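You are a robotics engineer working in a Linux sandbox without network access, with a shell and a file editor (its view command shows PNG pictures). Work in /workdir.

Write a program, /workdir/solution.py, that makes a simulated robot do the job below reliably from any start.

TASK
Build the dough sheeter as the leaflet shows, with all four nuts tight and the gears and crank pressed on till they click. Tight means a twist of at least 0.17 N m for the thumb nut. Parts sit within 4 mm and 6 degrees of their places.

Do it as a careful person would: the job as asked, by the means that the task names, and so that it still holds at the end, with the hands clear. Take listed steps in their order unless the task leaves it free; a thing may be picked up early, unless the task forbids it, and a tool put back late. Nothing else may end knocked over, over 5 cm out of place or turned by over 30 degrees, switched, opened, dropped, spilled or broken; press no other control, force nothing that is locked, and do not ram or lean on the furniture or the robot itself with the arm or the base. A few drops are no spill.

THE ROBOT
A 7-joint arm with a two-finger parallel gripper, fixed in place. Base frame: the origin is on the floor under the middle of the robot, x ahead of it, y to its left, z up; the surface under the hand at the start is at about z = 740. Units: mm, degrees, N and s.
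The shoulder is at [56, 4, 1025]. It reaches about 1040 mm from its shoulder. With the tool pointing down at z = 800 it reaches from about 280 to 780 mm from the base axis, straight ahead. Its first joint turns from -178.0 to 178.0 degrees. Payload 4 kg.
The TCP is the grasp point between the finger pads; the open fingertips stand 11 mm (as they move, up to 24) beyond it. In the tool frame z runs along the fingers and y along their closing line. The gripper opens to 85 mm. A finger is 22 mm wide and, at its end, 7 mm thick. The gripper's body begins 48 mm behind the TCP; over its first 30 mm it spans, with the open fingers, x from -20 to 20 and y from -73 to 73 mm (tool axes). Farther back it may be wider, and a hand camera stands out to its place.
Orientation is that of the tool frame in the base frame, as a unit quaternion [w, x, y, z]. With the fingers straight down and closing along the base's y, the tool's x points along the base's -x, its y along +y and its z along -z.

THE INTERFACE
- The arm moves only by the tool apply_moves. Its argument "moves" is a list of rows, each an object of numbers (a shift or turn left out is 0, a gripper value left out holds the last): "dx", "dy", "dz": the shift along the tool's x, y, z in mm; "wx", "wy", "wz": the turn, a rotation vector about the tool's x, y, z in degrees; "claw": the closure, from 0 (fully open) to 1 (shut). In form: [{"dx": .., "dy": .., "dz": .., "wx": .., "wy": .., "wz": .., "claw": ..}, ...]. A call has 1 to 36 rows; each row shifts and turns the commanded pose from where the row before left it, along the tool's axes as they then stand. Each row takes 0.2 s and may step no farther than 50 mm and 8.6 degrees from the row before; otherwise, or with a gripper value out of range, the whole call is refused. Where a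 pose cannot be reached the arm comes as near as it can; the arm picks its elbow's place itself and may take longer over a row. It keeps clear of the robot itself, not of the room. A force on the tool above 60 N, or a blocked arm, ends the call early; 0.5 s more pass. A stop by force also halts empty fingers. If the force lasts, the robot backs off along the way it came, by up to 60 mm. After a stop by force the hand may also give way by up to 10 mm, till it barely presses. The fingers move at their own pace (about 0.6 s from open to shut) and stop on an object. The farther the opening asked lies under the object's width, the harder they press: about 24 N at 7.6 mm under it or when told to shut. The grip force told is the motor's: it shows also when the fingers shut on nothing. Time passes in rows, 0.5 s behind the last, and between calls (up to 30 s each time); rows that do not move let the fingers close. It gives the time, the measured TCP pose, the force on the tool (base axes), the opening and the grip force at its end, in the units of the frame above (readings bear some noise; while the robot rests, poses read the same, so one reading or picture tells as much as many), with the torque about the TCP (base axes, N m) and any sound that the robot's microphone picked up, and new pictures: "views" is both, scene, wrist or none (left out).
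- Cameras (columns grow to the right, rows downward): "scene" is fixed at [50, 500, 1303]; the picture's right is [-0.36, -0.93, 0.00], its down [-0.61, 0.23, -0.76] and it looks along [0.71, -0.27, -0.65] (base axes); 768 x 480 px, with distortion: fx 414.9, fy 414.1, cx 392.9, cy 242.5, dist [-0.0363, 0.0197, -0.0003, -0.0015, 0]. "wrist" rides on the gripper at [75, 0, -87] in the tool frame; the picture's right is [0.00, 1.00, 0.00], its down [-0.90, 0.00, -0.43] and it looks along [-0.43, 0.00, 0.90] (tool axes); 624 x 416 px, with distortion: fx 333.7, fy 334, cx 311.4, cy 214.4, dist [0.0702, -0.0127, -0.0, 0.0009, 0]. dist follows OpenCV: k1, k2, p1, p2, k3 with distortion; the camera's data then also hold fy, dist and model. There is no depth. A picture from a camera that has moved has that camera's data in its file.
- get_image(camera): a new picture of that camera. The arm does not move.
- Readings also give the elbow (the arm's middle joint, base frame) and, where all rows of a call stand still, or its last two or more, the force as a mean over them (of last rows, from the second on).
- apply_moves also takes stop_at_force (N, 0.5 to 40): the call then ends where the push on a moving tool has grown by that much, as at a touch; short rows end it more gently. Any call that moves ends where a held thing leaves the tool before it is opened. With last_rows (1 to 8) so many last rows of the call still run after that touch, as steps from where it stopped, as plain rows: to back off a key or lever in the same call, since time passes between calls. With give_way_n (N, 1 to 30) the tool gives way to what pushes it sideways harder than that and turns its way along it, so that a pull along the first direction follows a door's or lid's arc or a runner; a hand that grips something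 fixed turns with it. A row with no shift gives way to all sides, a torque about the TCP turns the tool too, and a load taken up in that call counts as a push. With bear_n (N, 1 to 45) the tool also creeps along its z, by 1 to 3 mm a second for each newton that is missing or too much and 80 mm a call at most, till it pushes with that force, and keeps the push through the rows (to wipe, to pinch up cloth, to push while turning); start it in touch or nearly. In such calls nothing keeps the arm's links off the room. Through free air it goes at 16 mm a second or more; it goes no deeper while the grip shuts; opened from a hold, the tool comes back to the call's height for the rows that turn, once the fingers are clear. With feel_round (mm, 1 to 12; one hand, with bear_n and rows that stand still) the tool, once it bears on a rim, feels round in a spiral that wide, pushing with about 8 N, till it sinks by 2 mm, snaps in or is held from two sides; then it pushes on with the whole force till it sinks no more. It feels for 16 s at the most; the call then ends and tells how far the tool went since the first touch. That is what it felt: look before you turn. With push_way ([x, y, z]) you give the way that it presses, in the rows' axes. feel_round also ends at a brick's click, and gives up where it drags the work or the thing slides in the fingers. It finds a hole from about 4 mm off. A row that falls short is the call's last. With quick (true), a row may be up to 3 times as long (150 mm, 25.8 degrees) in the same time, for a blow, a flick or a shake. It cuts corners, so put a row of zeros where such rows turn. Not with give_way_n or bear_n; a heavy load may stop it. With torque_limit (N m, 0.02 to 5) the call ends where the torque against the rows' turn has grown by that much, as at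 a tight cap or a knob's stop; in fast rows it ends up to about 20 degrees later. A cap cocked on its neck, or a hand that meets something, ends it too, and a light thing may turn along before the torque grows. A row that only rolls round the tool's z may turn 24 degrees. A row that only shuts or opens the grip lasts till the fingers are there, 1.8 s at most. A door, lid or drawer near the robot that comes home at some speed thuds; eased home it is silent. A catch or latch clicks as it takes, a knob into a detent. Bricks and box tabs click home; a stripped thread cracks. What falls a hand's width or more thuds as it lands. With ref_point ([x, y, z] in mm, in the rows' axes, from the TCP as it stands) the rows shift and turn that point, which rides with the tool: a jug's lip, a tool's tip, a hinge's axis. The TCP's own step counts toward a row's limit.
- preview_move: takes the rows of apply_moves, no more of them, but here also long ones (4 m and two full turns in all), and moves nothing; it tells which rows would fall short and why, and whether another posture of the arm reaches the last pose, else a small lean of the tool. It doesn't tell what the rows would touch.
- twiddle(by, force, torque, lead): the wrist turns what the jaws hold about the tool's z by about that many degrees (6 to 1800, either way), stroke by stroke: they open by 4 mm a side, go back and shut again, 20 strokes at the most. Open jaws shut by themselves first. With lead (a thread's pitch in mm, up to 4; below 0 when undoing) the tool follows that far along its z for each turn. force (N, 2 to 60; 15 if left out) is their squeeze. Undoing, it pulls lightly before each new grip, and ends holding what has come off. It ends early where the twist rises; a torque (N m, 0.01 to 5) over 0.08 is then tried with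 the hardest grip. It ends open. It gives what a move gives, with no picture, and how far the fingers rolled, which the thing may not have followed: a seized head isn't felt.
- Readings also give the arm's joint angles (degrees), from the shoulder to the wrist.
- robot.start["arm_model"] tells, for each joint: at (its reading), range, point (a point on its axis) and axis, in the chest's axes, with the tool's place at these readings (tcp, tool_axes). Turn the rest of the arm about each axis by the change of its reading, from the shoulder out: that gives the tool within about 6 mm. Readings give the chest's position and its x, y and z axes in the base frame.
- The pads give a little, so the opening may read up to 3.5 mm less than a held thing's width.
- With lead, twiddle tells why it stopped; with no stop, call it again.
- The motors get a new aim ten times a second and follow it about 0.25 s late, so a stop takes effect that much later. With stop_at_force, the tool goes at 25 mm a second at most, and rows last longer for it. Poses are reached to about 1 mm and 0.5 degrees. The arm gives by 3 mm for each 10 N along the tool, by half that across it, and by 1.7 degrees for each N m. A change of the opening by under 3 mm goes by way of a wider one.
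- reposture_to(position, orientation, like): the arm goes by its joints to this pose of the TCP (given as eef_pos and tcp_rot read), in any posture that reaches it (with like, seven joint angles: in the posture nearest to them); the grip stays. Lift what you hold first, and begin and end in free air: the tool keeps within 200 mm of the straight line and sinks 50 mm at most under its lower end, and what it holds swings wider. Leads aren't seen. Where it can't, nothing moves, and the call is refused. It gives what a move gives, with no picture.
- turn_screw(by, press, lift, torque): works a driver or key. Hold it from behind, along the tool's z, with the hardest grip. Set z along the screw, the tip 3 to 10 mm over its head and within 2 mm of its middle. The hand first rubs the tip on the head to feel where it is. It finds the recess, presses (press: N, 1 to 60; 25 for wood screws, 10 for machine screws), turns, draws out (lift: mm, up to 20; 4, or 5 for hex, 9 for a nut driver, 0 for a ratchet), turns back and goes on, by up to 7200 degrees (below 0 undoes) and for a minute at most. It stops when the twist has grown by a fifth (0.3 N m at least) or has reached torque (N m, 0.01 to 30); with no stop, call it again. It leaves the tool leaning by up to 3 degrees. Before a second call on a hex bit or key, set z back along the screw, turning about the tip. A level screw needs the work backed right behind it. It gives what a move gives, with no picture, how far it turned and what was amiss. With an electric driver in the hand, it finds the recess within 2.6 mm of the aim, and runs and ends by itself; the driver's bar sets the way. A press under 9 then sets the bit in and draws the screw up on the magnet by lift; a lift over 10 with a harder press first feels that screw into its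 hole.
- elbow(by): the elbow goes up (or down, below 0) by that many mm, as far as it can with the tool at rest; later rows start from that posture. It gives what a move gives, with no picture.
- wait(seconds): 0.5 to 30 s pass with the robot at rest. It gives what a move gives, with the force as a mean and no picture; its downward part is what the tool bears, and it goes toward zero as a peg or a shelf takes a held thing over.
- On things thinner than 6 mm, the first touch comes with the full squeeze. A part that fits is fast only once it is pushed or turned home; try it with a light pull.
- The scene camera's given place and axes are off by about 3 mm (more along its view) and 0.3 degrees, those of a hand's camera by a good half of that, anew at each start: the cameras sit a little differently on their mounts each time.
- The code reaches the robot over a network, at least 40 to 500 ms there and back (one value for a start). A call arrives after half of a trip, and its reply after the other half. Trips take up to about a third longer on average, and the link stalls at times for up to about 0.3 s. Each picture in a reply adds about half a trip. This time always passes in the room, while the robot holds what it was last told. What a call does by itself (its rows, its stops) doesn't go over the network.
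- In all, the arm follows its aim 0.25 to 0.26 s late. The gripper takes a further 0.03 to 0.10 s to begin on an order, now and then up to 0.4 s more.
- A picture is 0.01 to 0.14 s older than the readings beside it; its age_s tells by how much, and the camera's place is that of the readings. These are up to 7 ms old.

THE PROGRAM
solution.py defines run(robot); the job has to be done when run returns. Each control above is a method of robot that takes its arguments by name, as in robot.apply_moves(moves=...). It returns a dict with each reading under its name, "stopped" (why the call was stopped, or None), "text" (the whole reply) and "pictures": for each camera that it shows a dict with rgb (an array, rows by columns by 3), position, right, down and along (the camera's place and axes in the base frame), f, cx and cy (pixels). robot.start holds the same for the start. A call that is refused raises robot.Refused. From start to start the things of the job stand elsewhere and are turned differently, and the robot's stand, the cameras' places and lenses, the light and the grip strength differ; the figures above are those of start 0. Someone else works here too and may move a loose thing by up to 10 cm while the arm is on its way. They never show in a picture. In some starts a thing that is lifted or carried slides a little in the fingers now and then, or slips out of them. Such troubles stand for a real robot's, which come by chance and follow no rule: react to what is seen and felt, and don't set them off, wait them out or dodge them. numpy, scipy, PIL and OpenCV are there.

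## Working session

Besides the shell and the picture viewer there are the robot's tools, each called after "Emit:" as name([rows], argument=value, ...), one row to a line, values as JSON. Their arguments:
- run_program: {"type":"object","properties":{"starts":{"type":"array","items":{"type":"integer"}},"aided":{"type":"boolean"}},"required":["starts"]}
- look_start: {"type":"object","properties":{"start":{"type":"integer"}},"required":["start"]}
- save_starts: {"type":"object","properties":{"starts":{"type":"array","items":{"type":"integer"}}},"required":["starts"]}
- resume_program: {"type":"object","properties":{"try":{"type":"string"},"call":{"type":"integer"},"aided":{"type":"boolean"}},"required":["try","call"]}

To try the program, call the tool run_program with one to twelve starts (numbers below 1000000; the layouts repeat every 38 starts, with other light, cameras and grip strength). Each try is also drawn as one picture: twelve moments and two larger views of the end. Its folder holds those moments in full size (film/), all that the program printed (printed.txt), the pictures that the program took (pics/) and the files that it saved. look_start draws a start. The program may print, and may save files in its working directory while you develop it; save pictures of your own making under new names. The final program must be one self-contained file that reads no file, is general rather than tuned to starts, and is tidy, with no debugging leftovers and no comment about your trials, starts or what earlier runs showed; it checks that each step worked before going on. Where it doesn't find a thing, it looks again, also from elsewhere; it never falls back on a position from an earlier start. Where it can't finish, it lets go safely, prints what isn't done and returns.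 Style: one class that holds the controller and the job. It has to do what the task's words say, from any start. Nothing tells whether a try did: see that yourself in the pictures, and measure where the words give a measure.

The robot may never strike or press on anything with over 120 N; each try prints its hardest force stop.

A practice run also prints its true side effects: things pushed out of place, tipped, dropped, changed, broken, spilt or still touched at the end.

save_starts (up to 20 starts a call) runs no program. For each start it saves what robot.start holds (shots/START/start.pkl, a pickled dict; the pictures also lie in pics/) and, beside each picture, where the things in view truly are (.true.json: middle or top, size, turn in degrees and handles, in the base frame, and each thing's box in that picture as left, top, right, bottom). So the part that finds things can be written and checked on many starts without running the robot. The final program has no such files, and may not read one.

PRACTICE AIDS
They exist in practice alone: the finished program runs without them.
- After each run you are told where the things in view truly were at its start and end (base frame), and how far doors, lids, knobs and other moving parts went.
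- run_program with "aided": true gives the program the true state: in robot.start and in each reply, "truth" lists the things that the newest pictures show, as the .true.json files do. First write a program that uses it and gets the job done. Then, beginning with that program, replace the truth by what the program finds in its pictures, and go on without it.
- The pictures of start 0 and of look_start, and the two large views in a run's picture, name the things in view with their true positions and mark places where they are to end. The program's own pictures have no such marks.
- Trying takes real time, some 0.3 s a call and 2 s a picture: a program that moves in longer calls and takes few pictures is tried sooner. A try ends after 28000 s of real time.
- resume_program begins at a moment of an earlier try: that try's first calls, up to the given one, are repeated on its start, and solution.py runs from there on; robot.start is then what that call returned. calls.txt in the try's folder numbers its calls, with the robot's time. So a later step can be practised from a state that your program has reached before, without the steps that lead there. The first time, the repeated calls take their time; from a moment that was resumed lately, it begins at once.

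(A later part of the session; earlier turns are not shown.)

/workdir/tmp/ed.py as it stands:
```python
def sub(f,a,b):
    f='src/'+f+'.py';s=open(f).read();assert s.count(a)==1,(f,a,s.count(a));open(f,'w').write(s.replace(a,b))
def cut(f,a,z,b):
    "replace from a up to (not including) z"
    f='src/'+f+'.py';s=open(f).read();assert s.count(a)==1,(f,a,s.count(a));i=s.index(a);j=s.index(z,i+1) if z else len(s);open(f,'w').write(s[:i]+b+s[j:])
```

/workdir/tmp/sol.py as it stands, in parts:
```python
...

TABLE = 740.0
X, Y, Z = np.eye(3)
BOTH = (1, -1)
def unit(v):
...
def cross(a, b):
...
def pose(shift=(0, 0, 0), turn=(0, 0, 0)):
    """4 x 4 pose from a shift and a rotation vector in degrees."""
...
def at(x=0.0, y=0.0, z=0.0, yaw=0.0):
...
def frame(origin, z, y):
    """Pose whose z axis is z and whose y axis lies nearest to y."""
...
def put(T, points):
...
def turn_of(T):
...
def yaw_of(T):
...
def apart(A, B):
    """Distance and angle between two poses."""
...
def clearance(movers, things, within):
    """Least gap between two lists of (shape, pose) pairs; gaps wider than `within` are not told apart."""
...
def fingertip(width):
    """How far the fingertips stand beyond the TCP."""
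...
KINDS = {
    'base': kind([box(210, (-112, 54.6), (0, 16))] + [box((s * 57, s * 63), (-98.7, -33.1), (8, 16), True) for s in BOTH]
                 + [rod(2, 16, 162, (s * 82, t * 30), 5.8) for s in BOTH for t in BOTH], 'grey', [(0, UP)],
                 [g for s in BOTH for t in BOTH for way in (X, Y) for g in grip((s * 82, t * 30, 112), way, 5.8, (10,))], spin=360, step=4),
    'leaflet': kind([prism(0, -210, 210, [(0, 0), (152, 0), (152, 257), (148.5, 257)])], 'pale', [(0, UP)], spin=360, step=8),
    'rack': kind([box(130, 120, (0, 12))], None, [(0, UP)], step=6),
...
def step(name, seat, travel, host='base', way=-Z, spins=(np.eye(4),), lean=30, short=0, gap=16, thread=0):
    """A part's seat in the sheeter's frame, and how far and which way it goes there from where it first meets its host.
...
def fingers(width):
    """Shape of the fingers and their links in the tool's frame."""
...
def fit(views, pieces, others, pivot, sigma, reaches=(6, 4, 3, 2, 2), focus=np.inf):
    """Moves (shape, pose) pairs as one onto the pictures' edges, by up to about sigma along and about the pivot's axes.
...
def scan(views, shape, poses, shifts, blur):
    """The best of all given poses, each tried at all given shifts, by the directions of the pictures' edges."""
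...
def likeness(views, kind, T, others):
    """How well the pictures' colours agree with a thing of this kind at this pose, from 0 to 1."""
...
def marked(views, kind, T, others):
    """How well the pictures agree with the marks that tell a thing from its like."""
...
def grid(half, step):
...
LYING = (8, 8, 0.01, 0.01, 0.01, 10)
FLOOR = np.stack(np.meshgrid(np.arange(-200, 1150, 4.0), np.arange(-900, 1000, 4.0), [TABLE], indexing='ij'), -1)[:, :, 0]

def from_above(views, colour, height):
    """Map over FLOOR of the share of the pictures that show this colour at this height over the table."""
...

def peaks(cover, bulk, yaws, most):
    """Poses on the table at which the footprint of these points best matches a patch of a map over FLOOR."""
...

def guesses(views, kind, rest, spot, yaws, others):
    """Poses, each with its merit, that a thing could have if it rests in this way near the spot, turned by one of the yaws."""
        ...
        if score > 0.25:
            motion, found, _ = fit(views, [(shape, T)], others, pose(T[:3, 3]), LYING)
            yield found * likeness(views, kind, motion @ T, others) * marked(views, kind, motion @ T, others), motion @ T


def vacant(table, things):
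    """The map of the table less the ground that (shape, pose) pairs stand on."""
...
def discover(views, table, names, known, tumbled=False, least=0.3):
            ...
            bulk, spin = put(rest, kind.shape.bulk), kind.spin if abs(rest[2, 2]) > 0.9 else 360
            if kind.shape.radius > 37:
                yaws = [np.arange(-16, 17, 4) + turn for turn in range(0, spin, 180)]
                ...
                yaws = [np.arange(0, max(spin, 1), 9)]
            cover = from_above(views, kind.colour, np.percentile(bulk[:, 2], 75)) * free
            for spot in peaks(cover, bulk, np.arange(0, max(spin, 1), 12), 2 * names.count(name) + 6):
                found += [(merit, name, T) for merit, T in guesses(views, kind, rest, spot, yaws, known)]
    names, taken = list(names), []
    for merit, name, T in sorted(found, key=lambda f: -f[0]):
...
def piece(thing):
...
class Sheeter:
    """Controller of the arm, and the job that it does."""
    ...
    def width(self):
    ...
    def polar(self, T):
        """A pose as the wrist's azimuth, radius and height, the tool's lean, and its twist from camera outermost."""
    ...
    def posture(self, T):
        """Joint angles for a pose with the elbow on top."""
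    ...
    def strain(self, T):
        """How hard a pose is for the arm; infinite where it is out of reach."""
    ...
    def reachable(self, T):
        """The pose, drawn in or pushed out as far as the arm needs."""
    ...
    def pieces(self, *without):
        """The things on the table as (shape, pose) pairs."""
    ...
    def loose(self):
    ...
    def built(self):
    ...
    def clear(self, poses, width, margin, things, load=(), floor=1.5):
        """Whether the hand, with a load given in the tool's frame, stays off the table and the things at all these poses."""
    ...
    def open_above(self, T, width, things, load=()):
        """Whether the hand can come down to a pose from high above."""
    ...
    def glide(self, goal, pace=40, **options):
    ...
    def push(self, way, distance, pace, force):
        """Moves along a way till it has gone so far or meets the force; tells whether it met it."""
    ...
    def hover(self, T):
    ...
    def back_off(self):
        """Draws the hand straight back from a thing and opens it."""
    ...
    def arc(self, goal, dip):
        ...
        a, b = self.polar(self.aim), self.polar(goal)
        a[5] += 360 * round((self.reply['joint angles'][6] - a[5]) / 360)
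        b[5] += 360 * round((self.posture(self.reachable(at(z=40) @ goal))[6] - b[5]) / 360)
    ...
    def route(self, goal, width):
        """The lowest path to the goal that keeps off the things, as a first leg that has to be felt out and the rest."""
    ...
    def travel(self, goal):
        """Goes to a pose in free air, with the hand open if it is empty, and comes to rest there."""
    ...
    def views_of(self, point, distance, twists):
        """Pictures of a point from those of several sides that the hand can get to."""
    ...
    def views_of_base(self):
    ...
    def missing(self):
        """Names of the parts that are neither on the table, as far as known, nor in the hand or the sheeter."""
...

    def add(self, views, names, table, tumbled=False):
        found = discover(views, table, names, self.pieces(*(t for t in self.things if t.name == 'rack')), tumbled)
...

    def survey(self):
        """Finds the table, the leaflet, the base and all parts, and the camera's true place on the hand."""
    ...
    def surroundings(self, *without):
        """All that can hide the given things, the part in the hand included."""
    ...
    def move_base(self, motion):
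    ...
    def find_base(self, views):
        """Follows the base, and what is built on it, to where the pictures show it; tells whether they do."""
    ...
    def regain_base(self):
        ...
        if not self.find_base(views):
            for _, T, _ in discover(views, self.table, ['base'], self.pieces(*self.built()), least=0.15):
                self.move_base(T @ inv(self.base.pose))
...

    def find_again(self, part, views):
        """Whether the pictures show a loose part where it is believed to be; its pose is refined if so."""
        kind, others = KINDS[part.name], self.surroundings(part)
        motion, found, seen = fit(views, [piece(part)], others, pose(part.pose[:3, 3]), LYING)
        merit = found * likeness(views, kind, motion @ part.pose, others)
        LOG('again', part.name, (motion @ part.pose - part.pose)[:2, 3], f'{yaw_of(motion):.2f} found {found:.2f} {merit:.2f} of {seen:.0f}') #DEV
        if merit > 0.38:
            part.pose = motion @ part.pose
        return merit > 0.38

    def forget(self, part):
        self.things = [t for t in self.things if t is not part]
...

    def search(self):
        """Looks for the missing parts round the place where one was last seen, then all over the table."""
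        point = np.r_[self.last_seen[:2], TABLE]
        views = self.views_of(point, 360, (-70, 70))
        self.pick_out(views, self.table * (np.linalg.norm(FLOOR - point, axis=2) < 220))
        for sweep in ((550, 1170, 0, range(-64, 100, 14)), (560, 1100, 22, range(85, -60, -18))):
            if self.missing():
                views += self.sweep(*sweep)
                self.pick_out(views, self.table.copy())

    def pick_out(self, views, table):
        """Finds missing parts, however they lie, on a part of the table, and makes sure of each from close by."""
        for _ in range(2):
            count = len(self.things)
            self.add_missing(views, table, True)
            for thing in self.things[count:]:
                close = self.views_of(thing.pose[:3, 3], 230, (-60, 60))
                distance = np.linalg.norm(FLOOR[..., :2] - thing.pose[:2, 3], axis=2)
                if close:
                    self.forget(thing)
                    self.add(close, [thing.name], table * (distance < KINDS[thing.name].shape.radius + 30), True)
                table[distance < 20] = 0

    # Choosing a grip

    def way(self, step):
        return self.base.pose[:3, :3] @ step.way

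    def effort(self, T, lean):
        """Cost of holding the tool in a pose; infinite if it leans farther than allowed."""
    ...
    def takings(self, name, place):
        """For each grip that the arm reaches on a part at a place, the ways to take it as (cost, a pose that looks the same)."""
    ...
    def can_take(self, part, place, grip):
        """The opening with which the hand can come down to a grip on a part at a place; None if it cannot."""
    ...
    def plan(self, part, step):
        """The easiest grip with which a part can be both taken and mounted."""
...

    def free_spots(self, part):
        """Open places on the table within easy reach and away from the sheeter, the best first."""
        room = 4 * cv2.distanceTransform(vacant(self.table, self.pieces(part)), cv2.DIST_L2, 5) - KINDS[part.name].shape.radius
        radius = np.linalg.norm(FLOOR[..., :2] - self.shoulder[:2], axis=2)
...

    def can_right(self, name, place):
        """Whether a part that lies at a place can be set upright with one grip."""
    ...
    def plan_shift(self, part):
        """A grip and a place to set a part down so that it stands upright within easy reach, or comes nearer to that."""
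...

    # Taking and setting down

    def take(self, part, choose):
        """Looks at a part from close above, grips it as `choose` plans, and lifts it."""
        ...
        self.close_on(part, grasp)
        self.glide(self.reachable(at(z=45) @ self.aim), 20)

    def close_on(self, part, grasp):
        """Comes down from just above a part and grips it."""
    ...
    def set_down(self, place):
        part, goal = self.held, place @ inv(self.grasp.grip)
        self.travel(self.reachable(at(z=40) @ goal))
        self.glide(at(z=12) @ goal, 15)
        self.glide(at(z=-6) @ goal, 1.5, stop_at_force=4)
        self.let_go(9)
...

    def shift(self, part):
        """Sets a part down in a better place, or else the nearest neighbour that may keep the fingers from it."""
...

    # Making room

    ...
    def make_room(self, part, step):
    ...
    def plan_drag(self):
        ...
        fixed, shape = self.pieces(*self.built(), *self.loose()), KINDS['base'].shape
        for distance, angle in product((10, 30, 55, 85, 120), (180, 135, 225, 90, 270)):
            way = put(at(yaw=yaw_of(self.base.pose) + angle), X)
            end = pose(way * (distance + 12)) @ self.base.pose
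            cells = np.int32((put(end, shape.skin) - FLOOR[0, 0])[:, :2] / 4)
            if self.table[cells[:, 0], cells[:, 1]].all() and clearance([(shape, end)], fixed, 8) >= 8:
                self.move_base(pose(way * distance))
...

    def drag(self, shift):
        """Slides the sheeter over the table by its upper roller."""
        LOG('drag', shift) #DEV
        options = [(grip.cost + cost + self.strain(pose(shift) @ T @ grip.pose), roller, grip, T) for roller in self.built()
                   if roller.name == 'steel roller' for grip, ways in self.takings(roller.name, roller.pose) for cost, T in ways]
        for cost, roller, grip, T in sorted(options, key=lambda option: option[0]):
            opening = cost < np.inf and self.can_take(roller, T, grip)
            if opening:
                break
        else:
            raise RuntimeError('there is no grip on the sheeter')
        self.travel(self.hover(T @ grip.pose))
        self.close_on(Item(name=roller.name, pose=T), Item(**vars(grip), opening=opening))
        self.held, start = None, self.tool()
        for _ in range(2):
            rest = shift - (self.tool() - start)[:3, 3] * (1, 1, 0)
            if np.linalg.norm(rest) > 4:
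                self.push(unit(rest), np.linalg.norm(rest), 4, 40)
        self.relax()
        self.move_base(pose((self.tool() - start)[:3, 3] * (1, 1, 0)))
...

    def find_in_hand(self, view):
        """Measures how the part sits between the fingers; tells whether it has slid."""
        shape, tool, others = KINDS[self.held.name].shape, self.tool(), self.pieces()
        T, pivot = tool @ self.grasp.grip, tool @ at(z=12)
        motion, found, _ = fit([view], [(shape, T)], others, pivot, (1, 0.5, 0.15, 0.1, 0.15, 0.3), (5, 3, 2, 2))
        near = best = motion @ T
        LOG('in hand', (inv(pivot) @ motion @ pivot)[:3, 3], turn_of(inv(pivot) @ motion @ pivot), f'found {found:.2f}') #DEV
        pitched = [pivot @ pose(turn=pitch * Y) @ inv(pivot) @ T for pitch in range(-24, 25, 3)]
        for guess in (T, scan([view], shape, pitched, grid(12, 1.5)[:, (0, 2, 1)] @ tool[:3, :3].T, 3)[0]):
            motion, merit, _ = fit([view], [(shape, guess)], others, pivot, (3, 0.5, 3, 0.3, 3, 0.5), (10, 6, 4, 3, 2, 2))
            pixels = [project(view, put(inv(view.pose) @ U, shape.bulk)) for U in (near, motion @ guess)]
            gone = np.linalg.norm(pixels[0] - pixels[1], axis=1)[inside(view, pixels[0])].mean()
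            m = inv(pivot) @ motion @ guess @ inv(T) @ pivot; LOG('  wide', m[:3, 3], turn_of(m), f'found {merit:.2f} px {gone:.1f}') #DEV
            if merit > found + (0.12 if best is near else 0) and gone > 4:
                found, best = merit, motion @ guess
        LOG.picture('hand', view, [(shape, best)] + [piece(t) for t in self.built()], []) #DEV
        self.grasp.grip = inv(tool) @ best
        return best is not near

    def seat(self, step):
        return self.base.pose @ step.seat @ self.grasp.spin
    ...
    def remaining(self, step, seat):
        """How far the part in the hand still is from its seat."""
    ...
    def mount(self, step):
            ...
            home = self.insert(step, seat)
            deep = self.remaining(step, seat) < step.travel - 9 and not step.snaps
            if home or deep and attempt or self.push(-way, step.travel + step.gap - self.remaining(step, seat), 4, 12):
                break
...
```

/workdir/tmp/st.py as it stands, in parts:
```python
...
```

View /workdir/tmp/a.png

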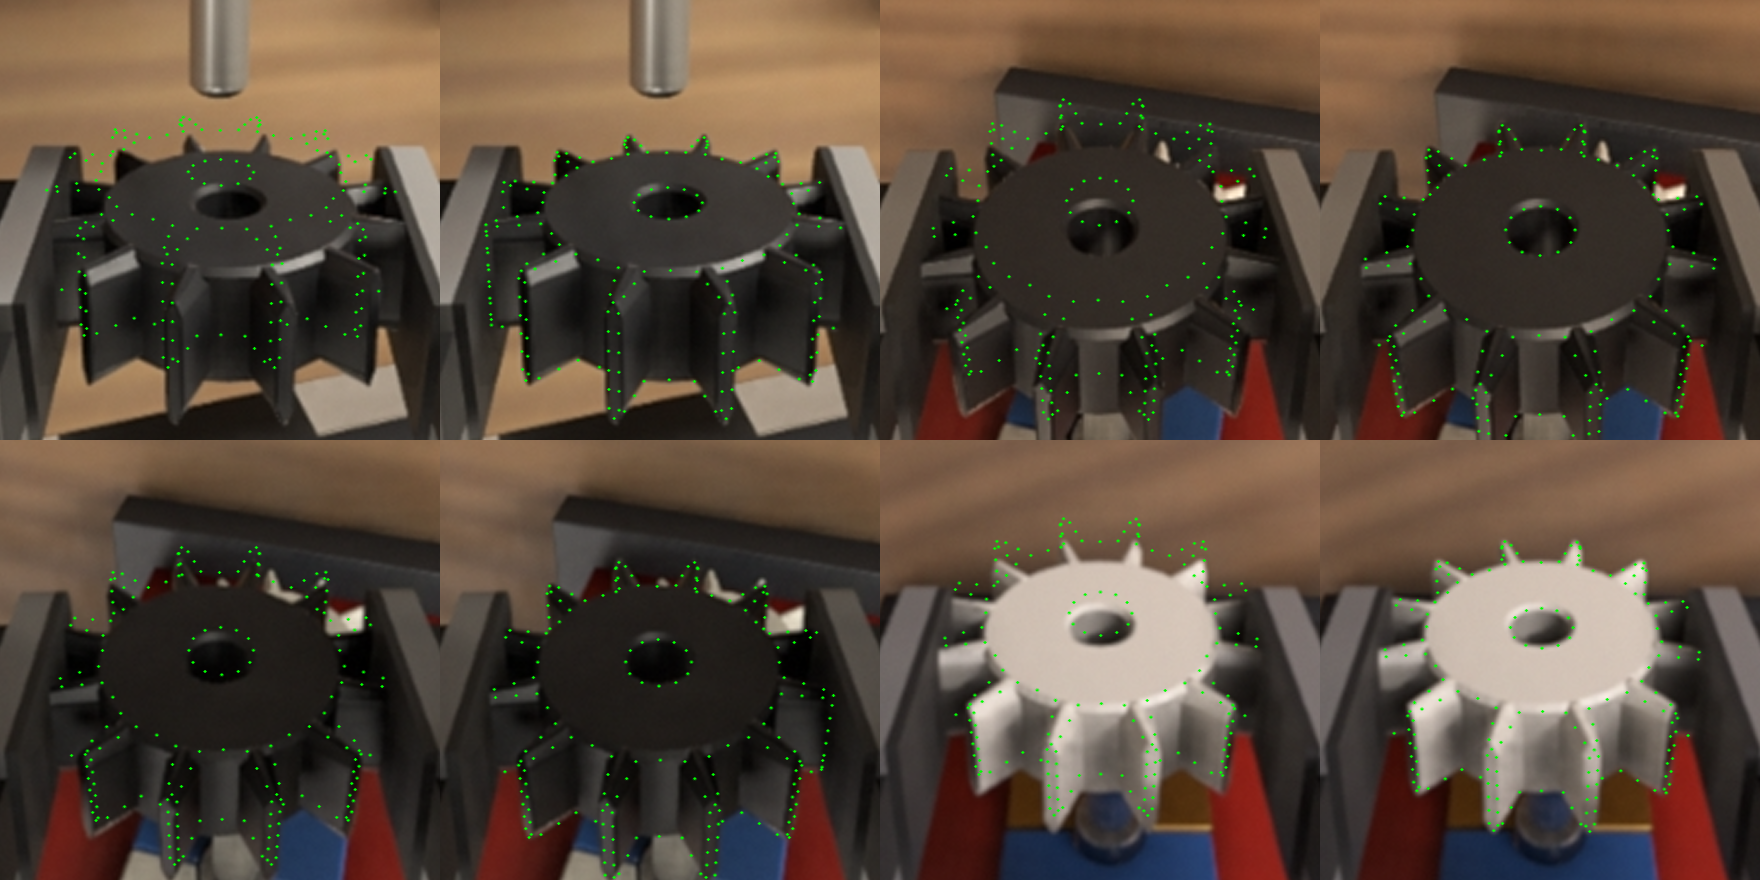

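```bash
cd /workdir; export OMP_NUM_THREADS=1; python3 - <<'E'
exec(open('tmp/ed.py').read())
# in hand
cut('f_job',"    def find_in_hand(self, view):","    def seat(self, step):",'''    def find_in_hand(self, view):
        """Measures how the part sits between the fingers; tells whether it has slid."""
        shape, tool, others = KINDS[self.held.name].shape, self.tool(), self.pieces()
        T, pivot = tool @ self.grasp.grip, tool @ at(z=12)
        motion, found, usual = fit([view], [(shape, T)], others, pivot, (1, 0.5, 0.15, 0.1, 0.15, 0.3), (5, 3, 2, 2))
        options = [(found + 0.09, motion @ T)]
        LOG('in hand', (inv(pivot) @ motion @ pivot)[:3, 3], turn_of(inv(pivot) @ motion @ pivot), f'found {found:.2f}') #DEV
        pitched = [pivot @ pose(turn=pitch * Y) @ inv(pivot) @ T for pitch in range(-24, 25, 3)]
        for guess in (T, scan([view], shape, pitched, grid(12, 1.5)[:, (0, 2, 1)] @ tool[:3, :3].T, 3)[0]):
            motion, found, seen = fit([view], [(shape, guess)], others, pivot, (3, 0.5, 3, 0.3, 3, 0.5), (10, 6, 4, 3, 2, 2))
            options.append((found * min(1, seen / (usual + 1)) ** 0.5 - apart(T, motion @ guess)[1] / 200, motion @ guess))
            m = inv(pivot) @ motion @ guess @ inv(T) @ pivot; LOG('  wide', m[:3, 3], turn_of(m), f'found {found:.2f} merit {options[-1][0]:.2f}') #DEV
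        best = max(options, key=lambda option: option[0])[1]
        LOG.picture('hand', view, [(shape, best)] + [piece(t) for t in self.built()], []) #DEV
        self.grasp.grip = inv(tool) @ best
        distance, angle = apart(best, options[0][1])
        return distance > 2 or angle > 2

''')
sub('f_job',"""            deep = self.remaining(step, seat) < step.travel - 9 and not step.snaps
            if home or deep and attempt or self.push(""","""            deep = self.remaining(step, seat) < max(step.travel - 9 if attempt else 0, min(step.travel - 4.5, 6)) and not step.snaps
            if home or deep or self.push(""")
sub('f_job',"self.glide(self.reachable(at(z=45) @ self.aim), 20)","self.glide(self.reachable(at(z=24) @ self.aim), 12)")
sub('f_job',"self.travel(self.reachable(at(z=40) @ goal))\n        self.glide(at(z=12) @ goal, 15)\n","self.travel(self.reachable(at(z=26) @ goal))\n        self.glide(at(z=12) @ goal, 5, stop_at_force=4)\n")
# spots / nudge
cut('f_job',"    def free_spots(self, part):","    def can_right(",'''    def comfort(self, part):
        """Map over FLOOR of how good a place is for a part: open, within easy reach and away from the sheeter."""
        room = 4 * cv2.distanceTransform(vacant(self.table, self.pieces(part)), cv2.DIST_L2, 5) - KINDS[part.name].shape.radius
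        radius = np.linalg.norm(FLOOR[..., :2] - self.shoulder[:2], axis=2)
        yard = np.linalg.norm(FLOOR - put(self.base.pose, (40, 0, 0)), axis=2)
        return np.minimum(room, 70) - np.maximum(abs(radius - 480), 80) / 2 + np.minimum(yard, 300) / 4, room

    def free_spots(self, part):
        """Good places on the table for a part, the best first."""
        merit, room = self.comfort(part)
        merit = np.where(room < 10, -np.inf, merit - np.linalg.norm(FLOOR - part.pose[:3, 3], axis=2) / 15)
        for _ in range(4):
            if merit.max() > -np.inf:
                spot = FLOOR.reshape(-1, 3)[merit.argmax()]
                merit[np.linalg.norm(FLOOR - spot, axis=2) < 80] = -np.inf
                yield spot

''')
sub('f_job',"    # Taking and setting down\n",'''    def plan_nudge(self, part):
        """The pose from which the shut fingers can slide a part to a better place, and their shift."""
        shape, others, merit = KINDS[part.name].shape, self.pieces(part), self.comfort(part)[0]
        middle, bottom = put(part.pose, shape.bulk).mean(0), put(part.pose, shape.skin)[:, 2].min()
        outward, edge = unit((middle - self.shoulder) * (1, 1, 0)), 4 * cv2.distanceTransform(self.table, cv2.DIST_L2, 5)
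        ways = [way for way in (put(at(yaw=yaw), X) for yaw in range(0, 360, 15)) if edge[cell(middle + 70 * way)] > 45]
        for way in sorted(ways, key=lambda way: -merit[cell(middle + 70 * way)]):
            if clearance([(shape, pose(way * s + 3 * Z) @ part.pose) for s in (20, 45, 70)], others, 0.5) < 0.5:
                continue
            for lean, across, back in product((0, 0.35, 0.7, 1, -0.35), (way, -way, cross(Z, way), cross(way, Z)), range(16, 90, 8)):
                T = frame(np.r_[middle[:2], bottom] - back * way, lean * outward - Z, across) @ at(z=-fingertip(0))
                T = at(z=bottom + 3 - put(T, fingers(0).skin)[:, 2].min()) @ T
                path = [pose(way * s) @ T for s in np.linspace(0, back + 55, 5)]
                if (self.strain(T) + self.strain(path[-1]) < np.inf and self.clear([T, T @ at(z=-20), T @ at(z=-45)], 0, 4, self.pieces())
                        and self.clear(path, 0, 2, others) and self.open_above(self.hover(T), 85, self.pieces())):
                    return T, way * (back + 55)
        return None

    # Taking and setting down
''')
cut('f_job',"    def shift(self, part):","    # Making room",'''    def nudge(self, part, start, shift):
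        """Slides a part along with the shut fingers, and looks where it has gone."""
        LOG('nudge', part.name, self.polar(start), shift) #DEV
        self.travel(self.hover(start))
        self.glide(start @ at(z=-45), 25, width=0)
        if not self.glide(start, 5, stop_at_force=6):
            self.push(unit(shift), np.linalg.norm(shift), 5, 8)
            self.glide(pose(-4 * unit(shift)) @ self.aim, 5)
        self.back_off()
        self.forget(part)
        self.search()

    def shift(self, part):
        """Gets a part to a better place, or else the nearest neighbour that may keep the fingers from it."""
        for thing in sorted(self.loose(), key=lambda t: apart(t.pose, part.pose)[0])[:3]:
            if self.plan_shift(thing):
                self.take(thing, lambda: self.plan_shift(thing))
                return self.set_down(self.grasp.place)
            nudge = self.plan_nudge(thing)
            if nudge:
                return self.nudge(thing, *nudge)
        raise RuntimeError(f'there is no grip on the {part.name}')

''')
sub('f_job',"""            cells = np.int32((put(end, shape.skin) - FLOOR[0, 0])[:, :2] / 4)
            if self.table[cells[:, 0], cells[:, 1]].all() and""","""            if self.table[cell(put(end, shape.skin))].all() and""")
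sub('f_job',"product((10, 30, 55, 85, 120), (180","product((10, 30, 55, 85, 120, 160), (180")
cut('f_job',"    def drag(self, shift):","        self.held, start = None",'''    def drag(self, shift):
        """Slides the sheeter over the table by its upper roller, or else by a cheek or a rod ahead of its middle."""
        LOG('drag', shift) #DEV
        options = []
        for handle in self.built():
            for grip, ways in self.takings(handle.name, handle.pose) if handle.name in ('steel roller', 'cheek', 'base') else ():
                for cost, T in ways:
                    ahead, aside = (put(T @ grip.pose, 12 * Z) - put(self.base.pose, -25 * Y)) @ np.c_[unit(shift), cross(Z, unit(shift))]
                    cost += grip.cost + self.strain(pose(shift) @ T @ grip.pose) + abs(aside) / 10 - ahead / 40
                    options.append((cost - 10 * (handle.name == 'steel roller'), handle, grip, T))
        for cost, handle, grip, T in sorted(options, key=lambda option: option[0]):
            opening = cost < np.inf and not grip.rough and self.can_take(handle, T, grip)
            if opening:
                break
        else:
            raise RuntimeError('there is no grip on the sheeter')
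        self.travel(self.hover(T @ grip.pose))
        self.close_on(Item(name=handle.name, pose=T), Item(**vars(grip), opening=opening))
''')
sub('c_see',"def from_above(",'''def cell(points):
    """Index of points in a map over FLOOR."""
    index = np.round((points - FLOOR[0, 0])[..., :2] / 4).astype(int).clip(0, np.array(FLOOR.shape[:2]) - 1)
    return index[..., 0], index[..., 1]


def from_above(''')
cut('c_see',"def vacant(","            if kind.shape.radius > 37:",'''def footprints(things):
    """Map over FLOOR of the ground that (shape, pose) pairs stand on."""
    ground = np.zeros(FLOOR.shape[:2], np.uint8)
    for shape, T in things:
        cv2.fillConvexPoly(ground, cv2.convexHull(np.int32(cell(put(T, shape.skin))[::-1]).T.copy()), 1)
    return ground


def discover(views, ground, names, known, tumbled=False, least=0.3, level=0):
    """Poses of things of the named kinds on a map's ground, apart from the known (shape, pose) pairs; the surest first.

    A ground at a level over the table is the base's plate, on which dark things show only by their edges.
    """
    found = []
    for name in sorted(set(names)):
        kind = KINDS[name]
        for rest in kind.rests if tumbled else kind.rests[:1]:
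            bulk, spin = put(rest, kind.shape.bulk), kind.spin if abs(rest[2, 2]) > 0.9 else 360
''')
sub('c_see','''            cover = from_above(views, kind.colour, np.percentile(bulk[:, 2], 75)) * free
            for spot in peaks(cover, bulk, np.arange(0, max(spin, 1), 12), 2 * names.count(name) + 6):
                found += [(merit, name, T) for merit, T in guesses(views, kind, rest, spot, yaws, known)]
''','''            cover = from_above(views, kind.colour, level + np.percentile(bulk[:, 2], 75)) * ground
            if level and kind.colour == 'dark':
                spots = [pose(point) for point in FLOOR[::5, ::5][cover[::5, ::5] > 0.3]]
            else:
                spots = peaks(cover, bulk, np.arange(0, max(spin, 1), 12), 2 * names.count(name) + 6)
            found += [(merit, name, T) for spot in spots for merit, T in guesses(views, kind, rest, at(z=level) @ spot, yaws, known)]
''')
sub('f_job',"vacant(self.table, self.pieces(part))","self.table * (1 - footprints(self.pieces(part)))")
cut('e_look',"    def add(self,","    def survey(",'''    def add(self, views, names, ground, **options):
        """Takes note of those of the named things that the pictures show on a part of the table or of the base's plate."""
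        known = self.pieces(*(t for t in self.things if t.name == 'rack'))
        found = discover(views, ground if options.get('level') else ground * (1 - footprints(known)), names, known, **options)
        self.things += [Item(name=name, pose=T, seated=False) for name, T, _ in found]
        if found: LOG('found', *(f'{n}:{T[:3, 3].round()}:{T[2, :3].round()}:{m:.2f}' for n, T, m in found)) #DEV
        return bool(found)

    def add_missing(self, views, ground, **options):
        """Looks for the missing parts in the pictures; the large ones first, as they hide the small ones."""
        for low, high in ((70, 999), (0, 50), (50, 70)):
            names = [n for n in self.missing() if (low <= KINDS[n].shape.radius < high) and n != 'crank' or n == 'crank' and low == 50]
            self.add(views, names, ground, **options)

''')
sub('e_look',"discover(views, self.table, ['base'], self.pieces(*self.built()), least=0.15)","discover(views, self.table, ['base'], self.pieces(*self.built()), least=0.15)")
cut('e_look',"    def find_again(","    def forget(",'''    def find_again(self, part, views):
        """Whether the pictures show a loose part about where it is believed to be; its pose is refined if so."""
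        kind, others, spot = KINDS[part.name], self.surroundings(part), pose(part.pose[:3, 3] * (1, 1, 0))
        options = [judge(views, kind, part.pose, others), *guesses(views, kind, inv(spot) @ part.pose, spot, [(0, -4, 4)], others)]
        merit, T = max(options, key=lambda option: option[0] - 0.03 * (option is not options[0]))
        LOG('again', part.name, (T - part.pose)[:2, 3], f'{yaw_of(T @ inv(part.pose)):.2f} merit', np.array([o[0] for o in options])) #DEV
        if merit > 0.36:
            part.pose = T
        return merit > 0.36

''')
sub('c_see','''            motion, found, _ = fit(views, [(shape, T)], others, pose(T[:3, 3]), LYING)
            yield found * likeness(views, kind, motion @ T, others) * marked(views, kind, motion @ T, others), motion @ T
''','''            merit, T = judge(views, kind, T, others)
            yield merit * marked(views, kind, T, others), T
''')
sub('c_see',"def guesses(",'''def judge(views, kind, T, others):
    """The merit and the pose of a resting thing that is fitted to the pictures from a pose nearby."""
    motion, found, _ = fit(views, [(kind.shape, T)], others, pose(T[:3, 3]), LYING)
    return found * likeness(views, kind, motion @ T, others), motion @ T


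def guesses(''')
cut('e_look',"    def search(self):",None,'''    def search(self):
        """Looks for the missing parts round the place where one was last seen, on the base, and all over the table."""
        point = np.r_[self.last_seen[:2], TABLE]
        views = self.views_of(point, 360, (-70, 70))
        self.pick_out(views, self.table * (np.linalg.norm(FLOOR - point, axis=2) < 220))
        for sweep in ((550, 1170, 0, range(-64, 100, 14)), (560, 1100, 22, range(85, -60, -18))):
            if self.missing():
                views += self.sweep(*sweep)
                self.pick_out(views, self.table.copy())
            if self.missing():
                around = self.views_of_base()
                self.find_base(around)
                self.pick_out(around + views, footprints([piece(self.base)]), PLATE)
                views += around

    def pick_out(self, views, ground, level=0):
        """Finds missing parts, however they lie, on a piece of ground, and makes sure of each from close by."""
        for _ in range(2):
            count = len(self.things)
            self.add_missing(views, ground, tumbled=True, level=level)
            for thing in self.things[count:]:
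                close = self.views_of(thing.pose[:3, 3], 230, (-60, 60))
                distance = np.linalg.norm(FLOOR[..., :2] - thing.pose[:2, 3], axis=2)
                if close:
                    self.things = [t for t in self.things if t is not thing]
                    around = ground * (distance < KINDS[thing.name].shape.radius + 30)
                    self.add(close, [thing.name], around, tumbled=True, least=0.43, level=level)
                ground[distance < 20] = 0
''')
sub('0_head',"TABLE = 740.0\n","TABLE, PLATE = 740.0, 16.0\n")
E
python3 make.py out=tmp/sol.py && cat tmp/plan2.py | head -60
```

```text
exec(open('tmp/st.py').read())
def fake(s):
    st=pickle.load(open(f'shots/{s}/start.pkl','rb'));me=Sheeter(Item(start=st));got=pickle.load(open(f'tmp/got{s}.pkl','rb'))
    me.things=[Item(name=n,pose=T,seated=n=='base') for n,T,_ in got];me.base=[t for t in me.things if t.name=='base'][0];me.table=table_top(runviews(f'runs/009_start{s}',slice(1,12)));return me
def dry(me,verbose=()):
    notes=[]
    def shift(part):
        for thing in sorted(me.loose(), key=lambda t: apart(t.pose, part.pose)[0])[:3]:
            g=me.plan_shift(thing)
            if g: notes.append(f'[shift {thing.name} {me.polar(thing.pose@g.same@g.pose)[[1,3,4]].round()} to {g.place[:2,3]}]');thing.pose=g.place;return
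        raise RuntimeError('no grip')
    def drag(v): notes.append(f'[drag {v.round()}]');me.move_base(pose(v))
    me.shift,me.drag=shift,drag
    for st in me.steps:
        if st.part: continue
        t0=time.time()
        for k in range(6):
            loose=[t for t in me.loose() if t.name==st.name]
            if not loose: notes.append('MISSING '+st.name);break
            p=min(loose,key=lambda t:apart(t.pose,me.base.pose@st.seat)[0]);g=me.plan(p,st)
            if g:
                seat=me.base.pose@st.seat@g.spin
                if st.name in verbose: notes.append(f'({st.name} {me.polar(p.pose@g.same@g.pose)[[1,3,4,5]].round()} {me.polar(seat@g.pose)[[1,3,4,5]].round()} {g.pose[:3,3].round()} s{g.short})')
                p.pose=seat;p.seated=True;st.part=p;break
            try: me.make_room(p,st)
            except RuntimeError as e: notes.append(f'FAIL {st.name} {e}');break
        else: notes.append('LOOP '+st.name)
        if time.time()-t0>8: notes.append(f'{st.name} {time.time()-t0:.0f}s')
    return ' '.join(notes)
if __name__=='__main__':
    for s in sys.argv[1:]:
        me=load(s,0) if 'runs' in s else fake(int(s));print(s,dry(me),flush=True)
```

```bash
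cd /workdir; export OMP_NUM_THREADS=1; cat > tmp/plan3.py <<'E'
exec(open('tmp/st.py').read())
def dry(me,show=False):
    notes=[];prof=[]
    def goto(T):
        me.aim=T;q=me.posture(T);me.reply=dict(me.reply,gripper_width=me.grasp.width if me.held else 85);me.reply['joint angles']=list(q)
    def travel(goal):
        t0=time.time();tight,free=me.route(goal,me.width())
        if me.held:
            sh,U=me.load()[0];P=tight+free
            prof.append((me.held.name,[(put(T@U,sh.skin)[:,2].min()-TABLE) for T in P],[(4*cv2.distanceTransform(me.table,cv2.DIST_L2,5))[cell((T@U)[:3,3])] for T in P],time.time()-t0))
            if tight: notes.append('tight '+me.held.name)
            bad=[T for T in P if me.posture(T)[3]>143 or me.posture(T)[5]>115]
            if bad: notes.append(f'strain {me.held.name} {len(bad)}')
        goto(goal)
    def take(p,g):
        travel(me.hover(p.pose@g.same@g.pose));T=p.pose@g.same@g.pose;g.grip=inv(g.pose);me.held,me.grasp=p,g;goto(me.reachable(at(z=24)@T))
    def shift(part):
        for thing in sorted(me.loose(), key=lambda t: apart(t.pose, part.pose)[0])[:3]:
            g=me.plan_shift(thing)
            if g:
                notes.append(f'[shift {thing.name} {me.polar(thing.pose@g.same@g.pose)[[1,3,4]].round()} to {g.place[:2,3]}]');take(thing,g);travel(me.reachable(at(z=26)@g.place@g.pose));thing.pose=g.place;me.held=None;goto(me.hover(g.place@g.pose));return
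            n=me.plan_nudge(thing)
            if n: notes.append(f'[nudge {thing.name} {me.polar(n[0])[[1,3,4,5]].round()} {n[1].round()}]');thing.pose=pose(unit(n[1])*70)@thing.pose;return
        raise RuntimeError('no grip')
    class Done(Exception): pass
    def drag(v):
        def close_on(h,g): notes.append(f'[drag {v.round()} by {h.name} {put(inv(me.base.pose)@h.pose@g.pose,12*Z).round()}]');raise Done
        me.close_on=close_on;me.travel=travel
        try: Sheeter.drag(me,v)
        except Done: me.move_base(pose(v))
    me.shift,me.drag=shift,drag;goto(me.aim)
    for st in me.steps:
        if st.part: continue
        t0=time.time()
        for k in range(8):
            loose=[t for t in me.loose() if t.name==st.name]
            if not loose: notes.append('MISSING '+st.name);break
            p=min(loose,key=lambda t:apart(t.pose,me.base.pose@st.seat)[0]);g=me.plan(p,st)
            try:
                if g:
                    seat=me.base.pose@st.seat@g.spin;take(p,g);travel(pose(-me.way(st)*(st.travel+st.gap))@seat@g.pose)
                    p.pose=seat;p.seated=True;st.part=p;me.held=None;goto(me.hover(seat@g.pose));break
                me.make_room(p,st)
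            except RuntimeError as e: notes.append(f'FAIL {st.name} {e}');me.held=None;break
        else: notes.append('LOOP '+st.name)
        if time.time()-t0>10: notes.append(f'{st.name} {time.time()-t0:.0f}s')
    if show:
        for n,h,e,t in prof: print(n[:8],f'{t:.1f}s edge{min(e):.0f}',' '.join(f'{x:.0f}' for x in h))
    return ' '.join(notes)
if __name__=='__main__':
    for s in sys.argv[1:]:
        if s!='-v': print(s[5:],dry(load(s,0),'-v' in sys.argv),flush=True)
E
python3 tmp/plan3.py -v runs/017_start33 runs/017_start9 > tmp/o1 2>&1 & sleep 3; python3 tmp/plan3.py runs/017_start{20,29,26} > tmp/o2 2>&1; wait; head -21 tmp/o1 | cut -c1-170; tail -1 tmp/o1; cat tmp/o2
```

```text
cheek 0.5s edge184 28 41 45 49 63 83 103 124 144 164 180 180 180 172 152 131 128 149 170 180 180 180 179
cheek 0.3s edge84 28 41 62 83 105 126 147 169 180 180 180 180 179
bronze b 0.8s edge136 28 42 62 83 97 101 105 118 138 158 175 180 180 180 180 180 180 180 175 158 153
bronze b 0.7s edge172 24 24 24 28 48 69 90 112 133 154 176 180 180 180 180 175 158 153
white ro 1.2s edge168 35 40 43 54 54 61 66 74 91 109 127 144 162 174 174 184 186 186 186 186 186 186 186 186 186 186 186 182 166 143 120 97 81 77
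gap bloc 1.2s edge100 27 36 36 53 74 95 115 136 156 178 180 180 180 163 142 138 160 180 180 180 180 175 158 153
gap bloc 0.2s edge46 24 23 27 34 34 45 45 45 34 21 21 22 23 25 26
gap bloc 0.6s edge108 24 24 24 24 24 24 38 59 80 101 122 143 164 180 180 180 180 175 158 153
steel ro 1.4s edge110 30 30 30 33 49 67 85 104 122 140 156 172 174 179 186 186 186 186 186 186 186 186 186 177 174 170 157 137 124 120
top bear 0.9s edge120 27 35 37 41 56 60 71 91 111 131 144 146 162 180 180 180 180 175 158 153
top bear 1.0s edge60 24 30 36 47 68 89 109 130 150 171 180 180 180 180 180 175 158 153
cap bar 1.5s edge132 24 24 40 61 81 101 122 142 162 180 180 180 180 175 155 148 164 180 180 180 180 179
cap bar 0.2s edge57 23 25 29 25 22 19 30 29 28 40 41 43 45 29 28 26 24 26
cap bar 1.1s edge116 24 24 24 24 24 24 26 45 65 86 107 127 148 168 180 180 180 180 180 180 179
thumb nu 2.1s edge144 28 43 65 87 108 123 127 131 146 167 180 180 180 180 163 148 165 180 180 180 180 179
thumb nu 1.2s edge136 26 35 37 41 56 77 99 120 132 132 132 132 143 164 180 180 180 180 179
thumb nu 0.9s edge168 24 24 24 24 24 24 29 47 67 88 108 129 150 170 180 180 180 180 179
thumb nu 0.8s edge160 24 24 24 24 24 24 24 24 24 24 36 58 80 101 123 145 168 180 180 180 180 179
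white ge 2.2s edge56 24 24 24 24 39 60 81 83 83 83 84 104 125 145 165 186 191 191 192 192 192 192 177 164 161 156 141 119 98 76 54 39 35
black ge 3.2s edge76 28 36 36 40 55 77 99 120 142 164 184 191 191 191 191 190 179 179 186 191 191 191 191 179 166 162 158 142 120 97 81 77
crank 4.4s edge132 27 40 60 73 77 81 96 117 139 160 181 191 191 191 191 191 191 191 191 191 191 191 191 191 191 191 191 191 181 166 162 157 139 114 96 91
017_start9 [nudge cap bar [708.   0. -35. -95.] [-67. -67.   0.]] [shift cap bar [721.  -2. -12.] to [448. 408.]] [shift thumb nut [683.  -1. -20.] to [320. 496.]]
017_start20 [drag [33. 26.  0.] by cheek [-82. -29. 125.]] bronze bearing 22s [shift cap bar [679.   2. -12.] to [476. 372.]] [drag [131. -14.   0.] by steel roller [  0.   0. 103.]] white gear 104s
017_start29 [shift gap block [670.   3. -10.] to [524. 300.]] [shift thumb nut [677.   1. -10.] to [488. 360.]] [shift thumb nut [674.  -1. -10.] to [428. 420.]] [shift white gear [381.  -0.  -0.] to [404. 212.]] [drag [-67.  -0.   0.] by steel roller [  0.   0. 103.]] white gear 86s
017_start26 [drag [-41.   7.   0.] by steel roller [ -0.   0. 103.]] white gear 29s
```

```bash
cd /workdir && wc -l src/*.py
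```

```text
   20 src/0_head.py
  192 src/a_geom.py
  145 src/b_parts.py
  330 src/c_see.py
  261 src/d_arm.py
  187 src/e_look.py
  488 src/f_job.py
   58 src/z_dev.py
 1681 total
```

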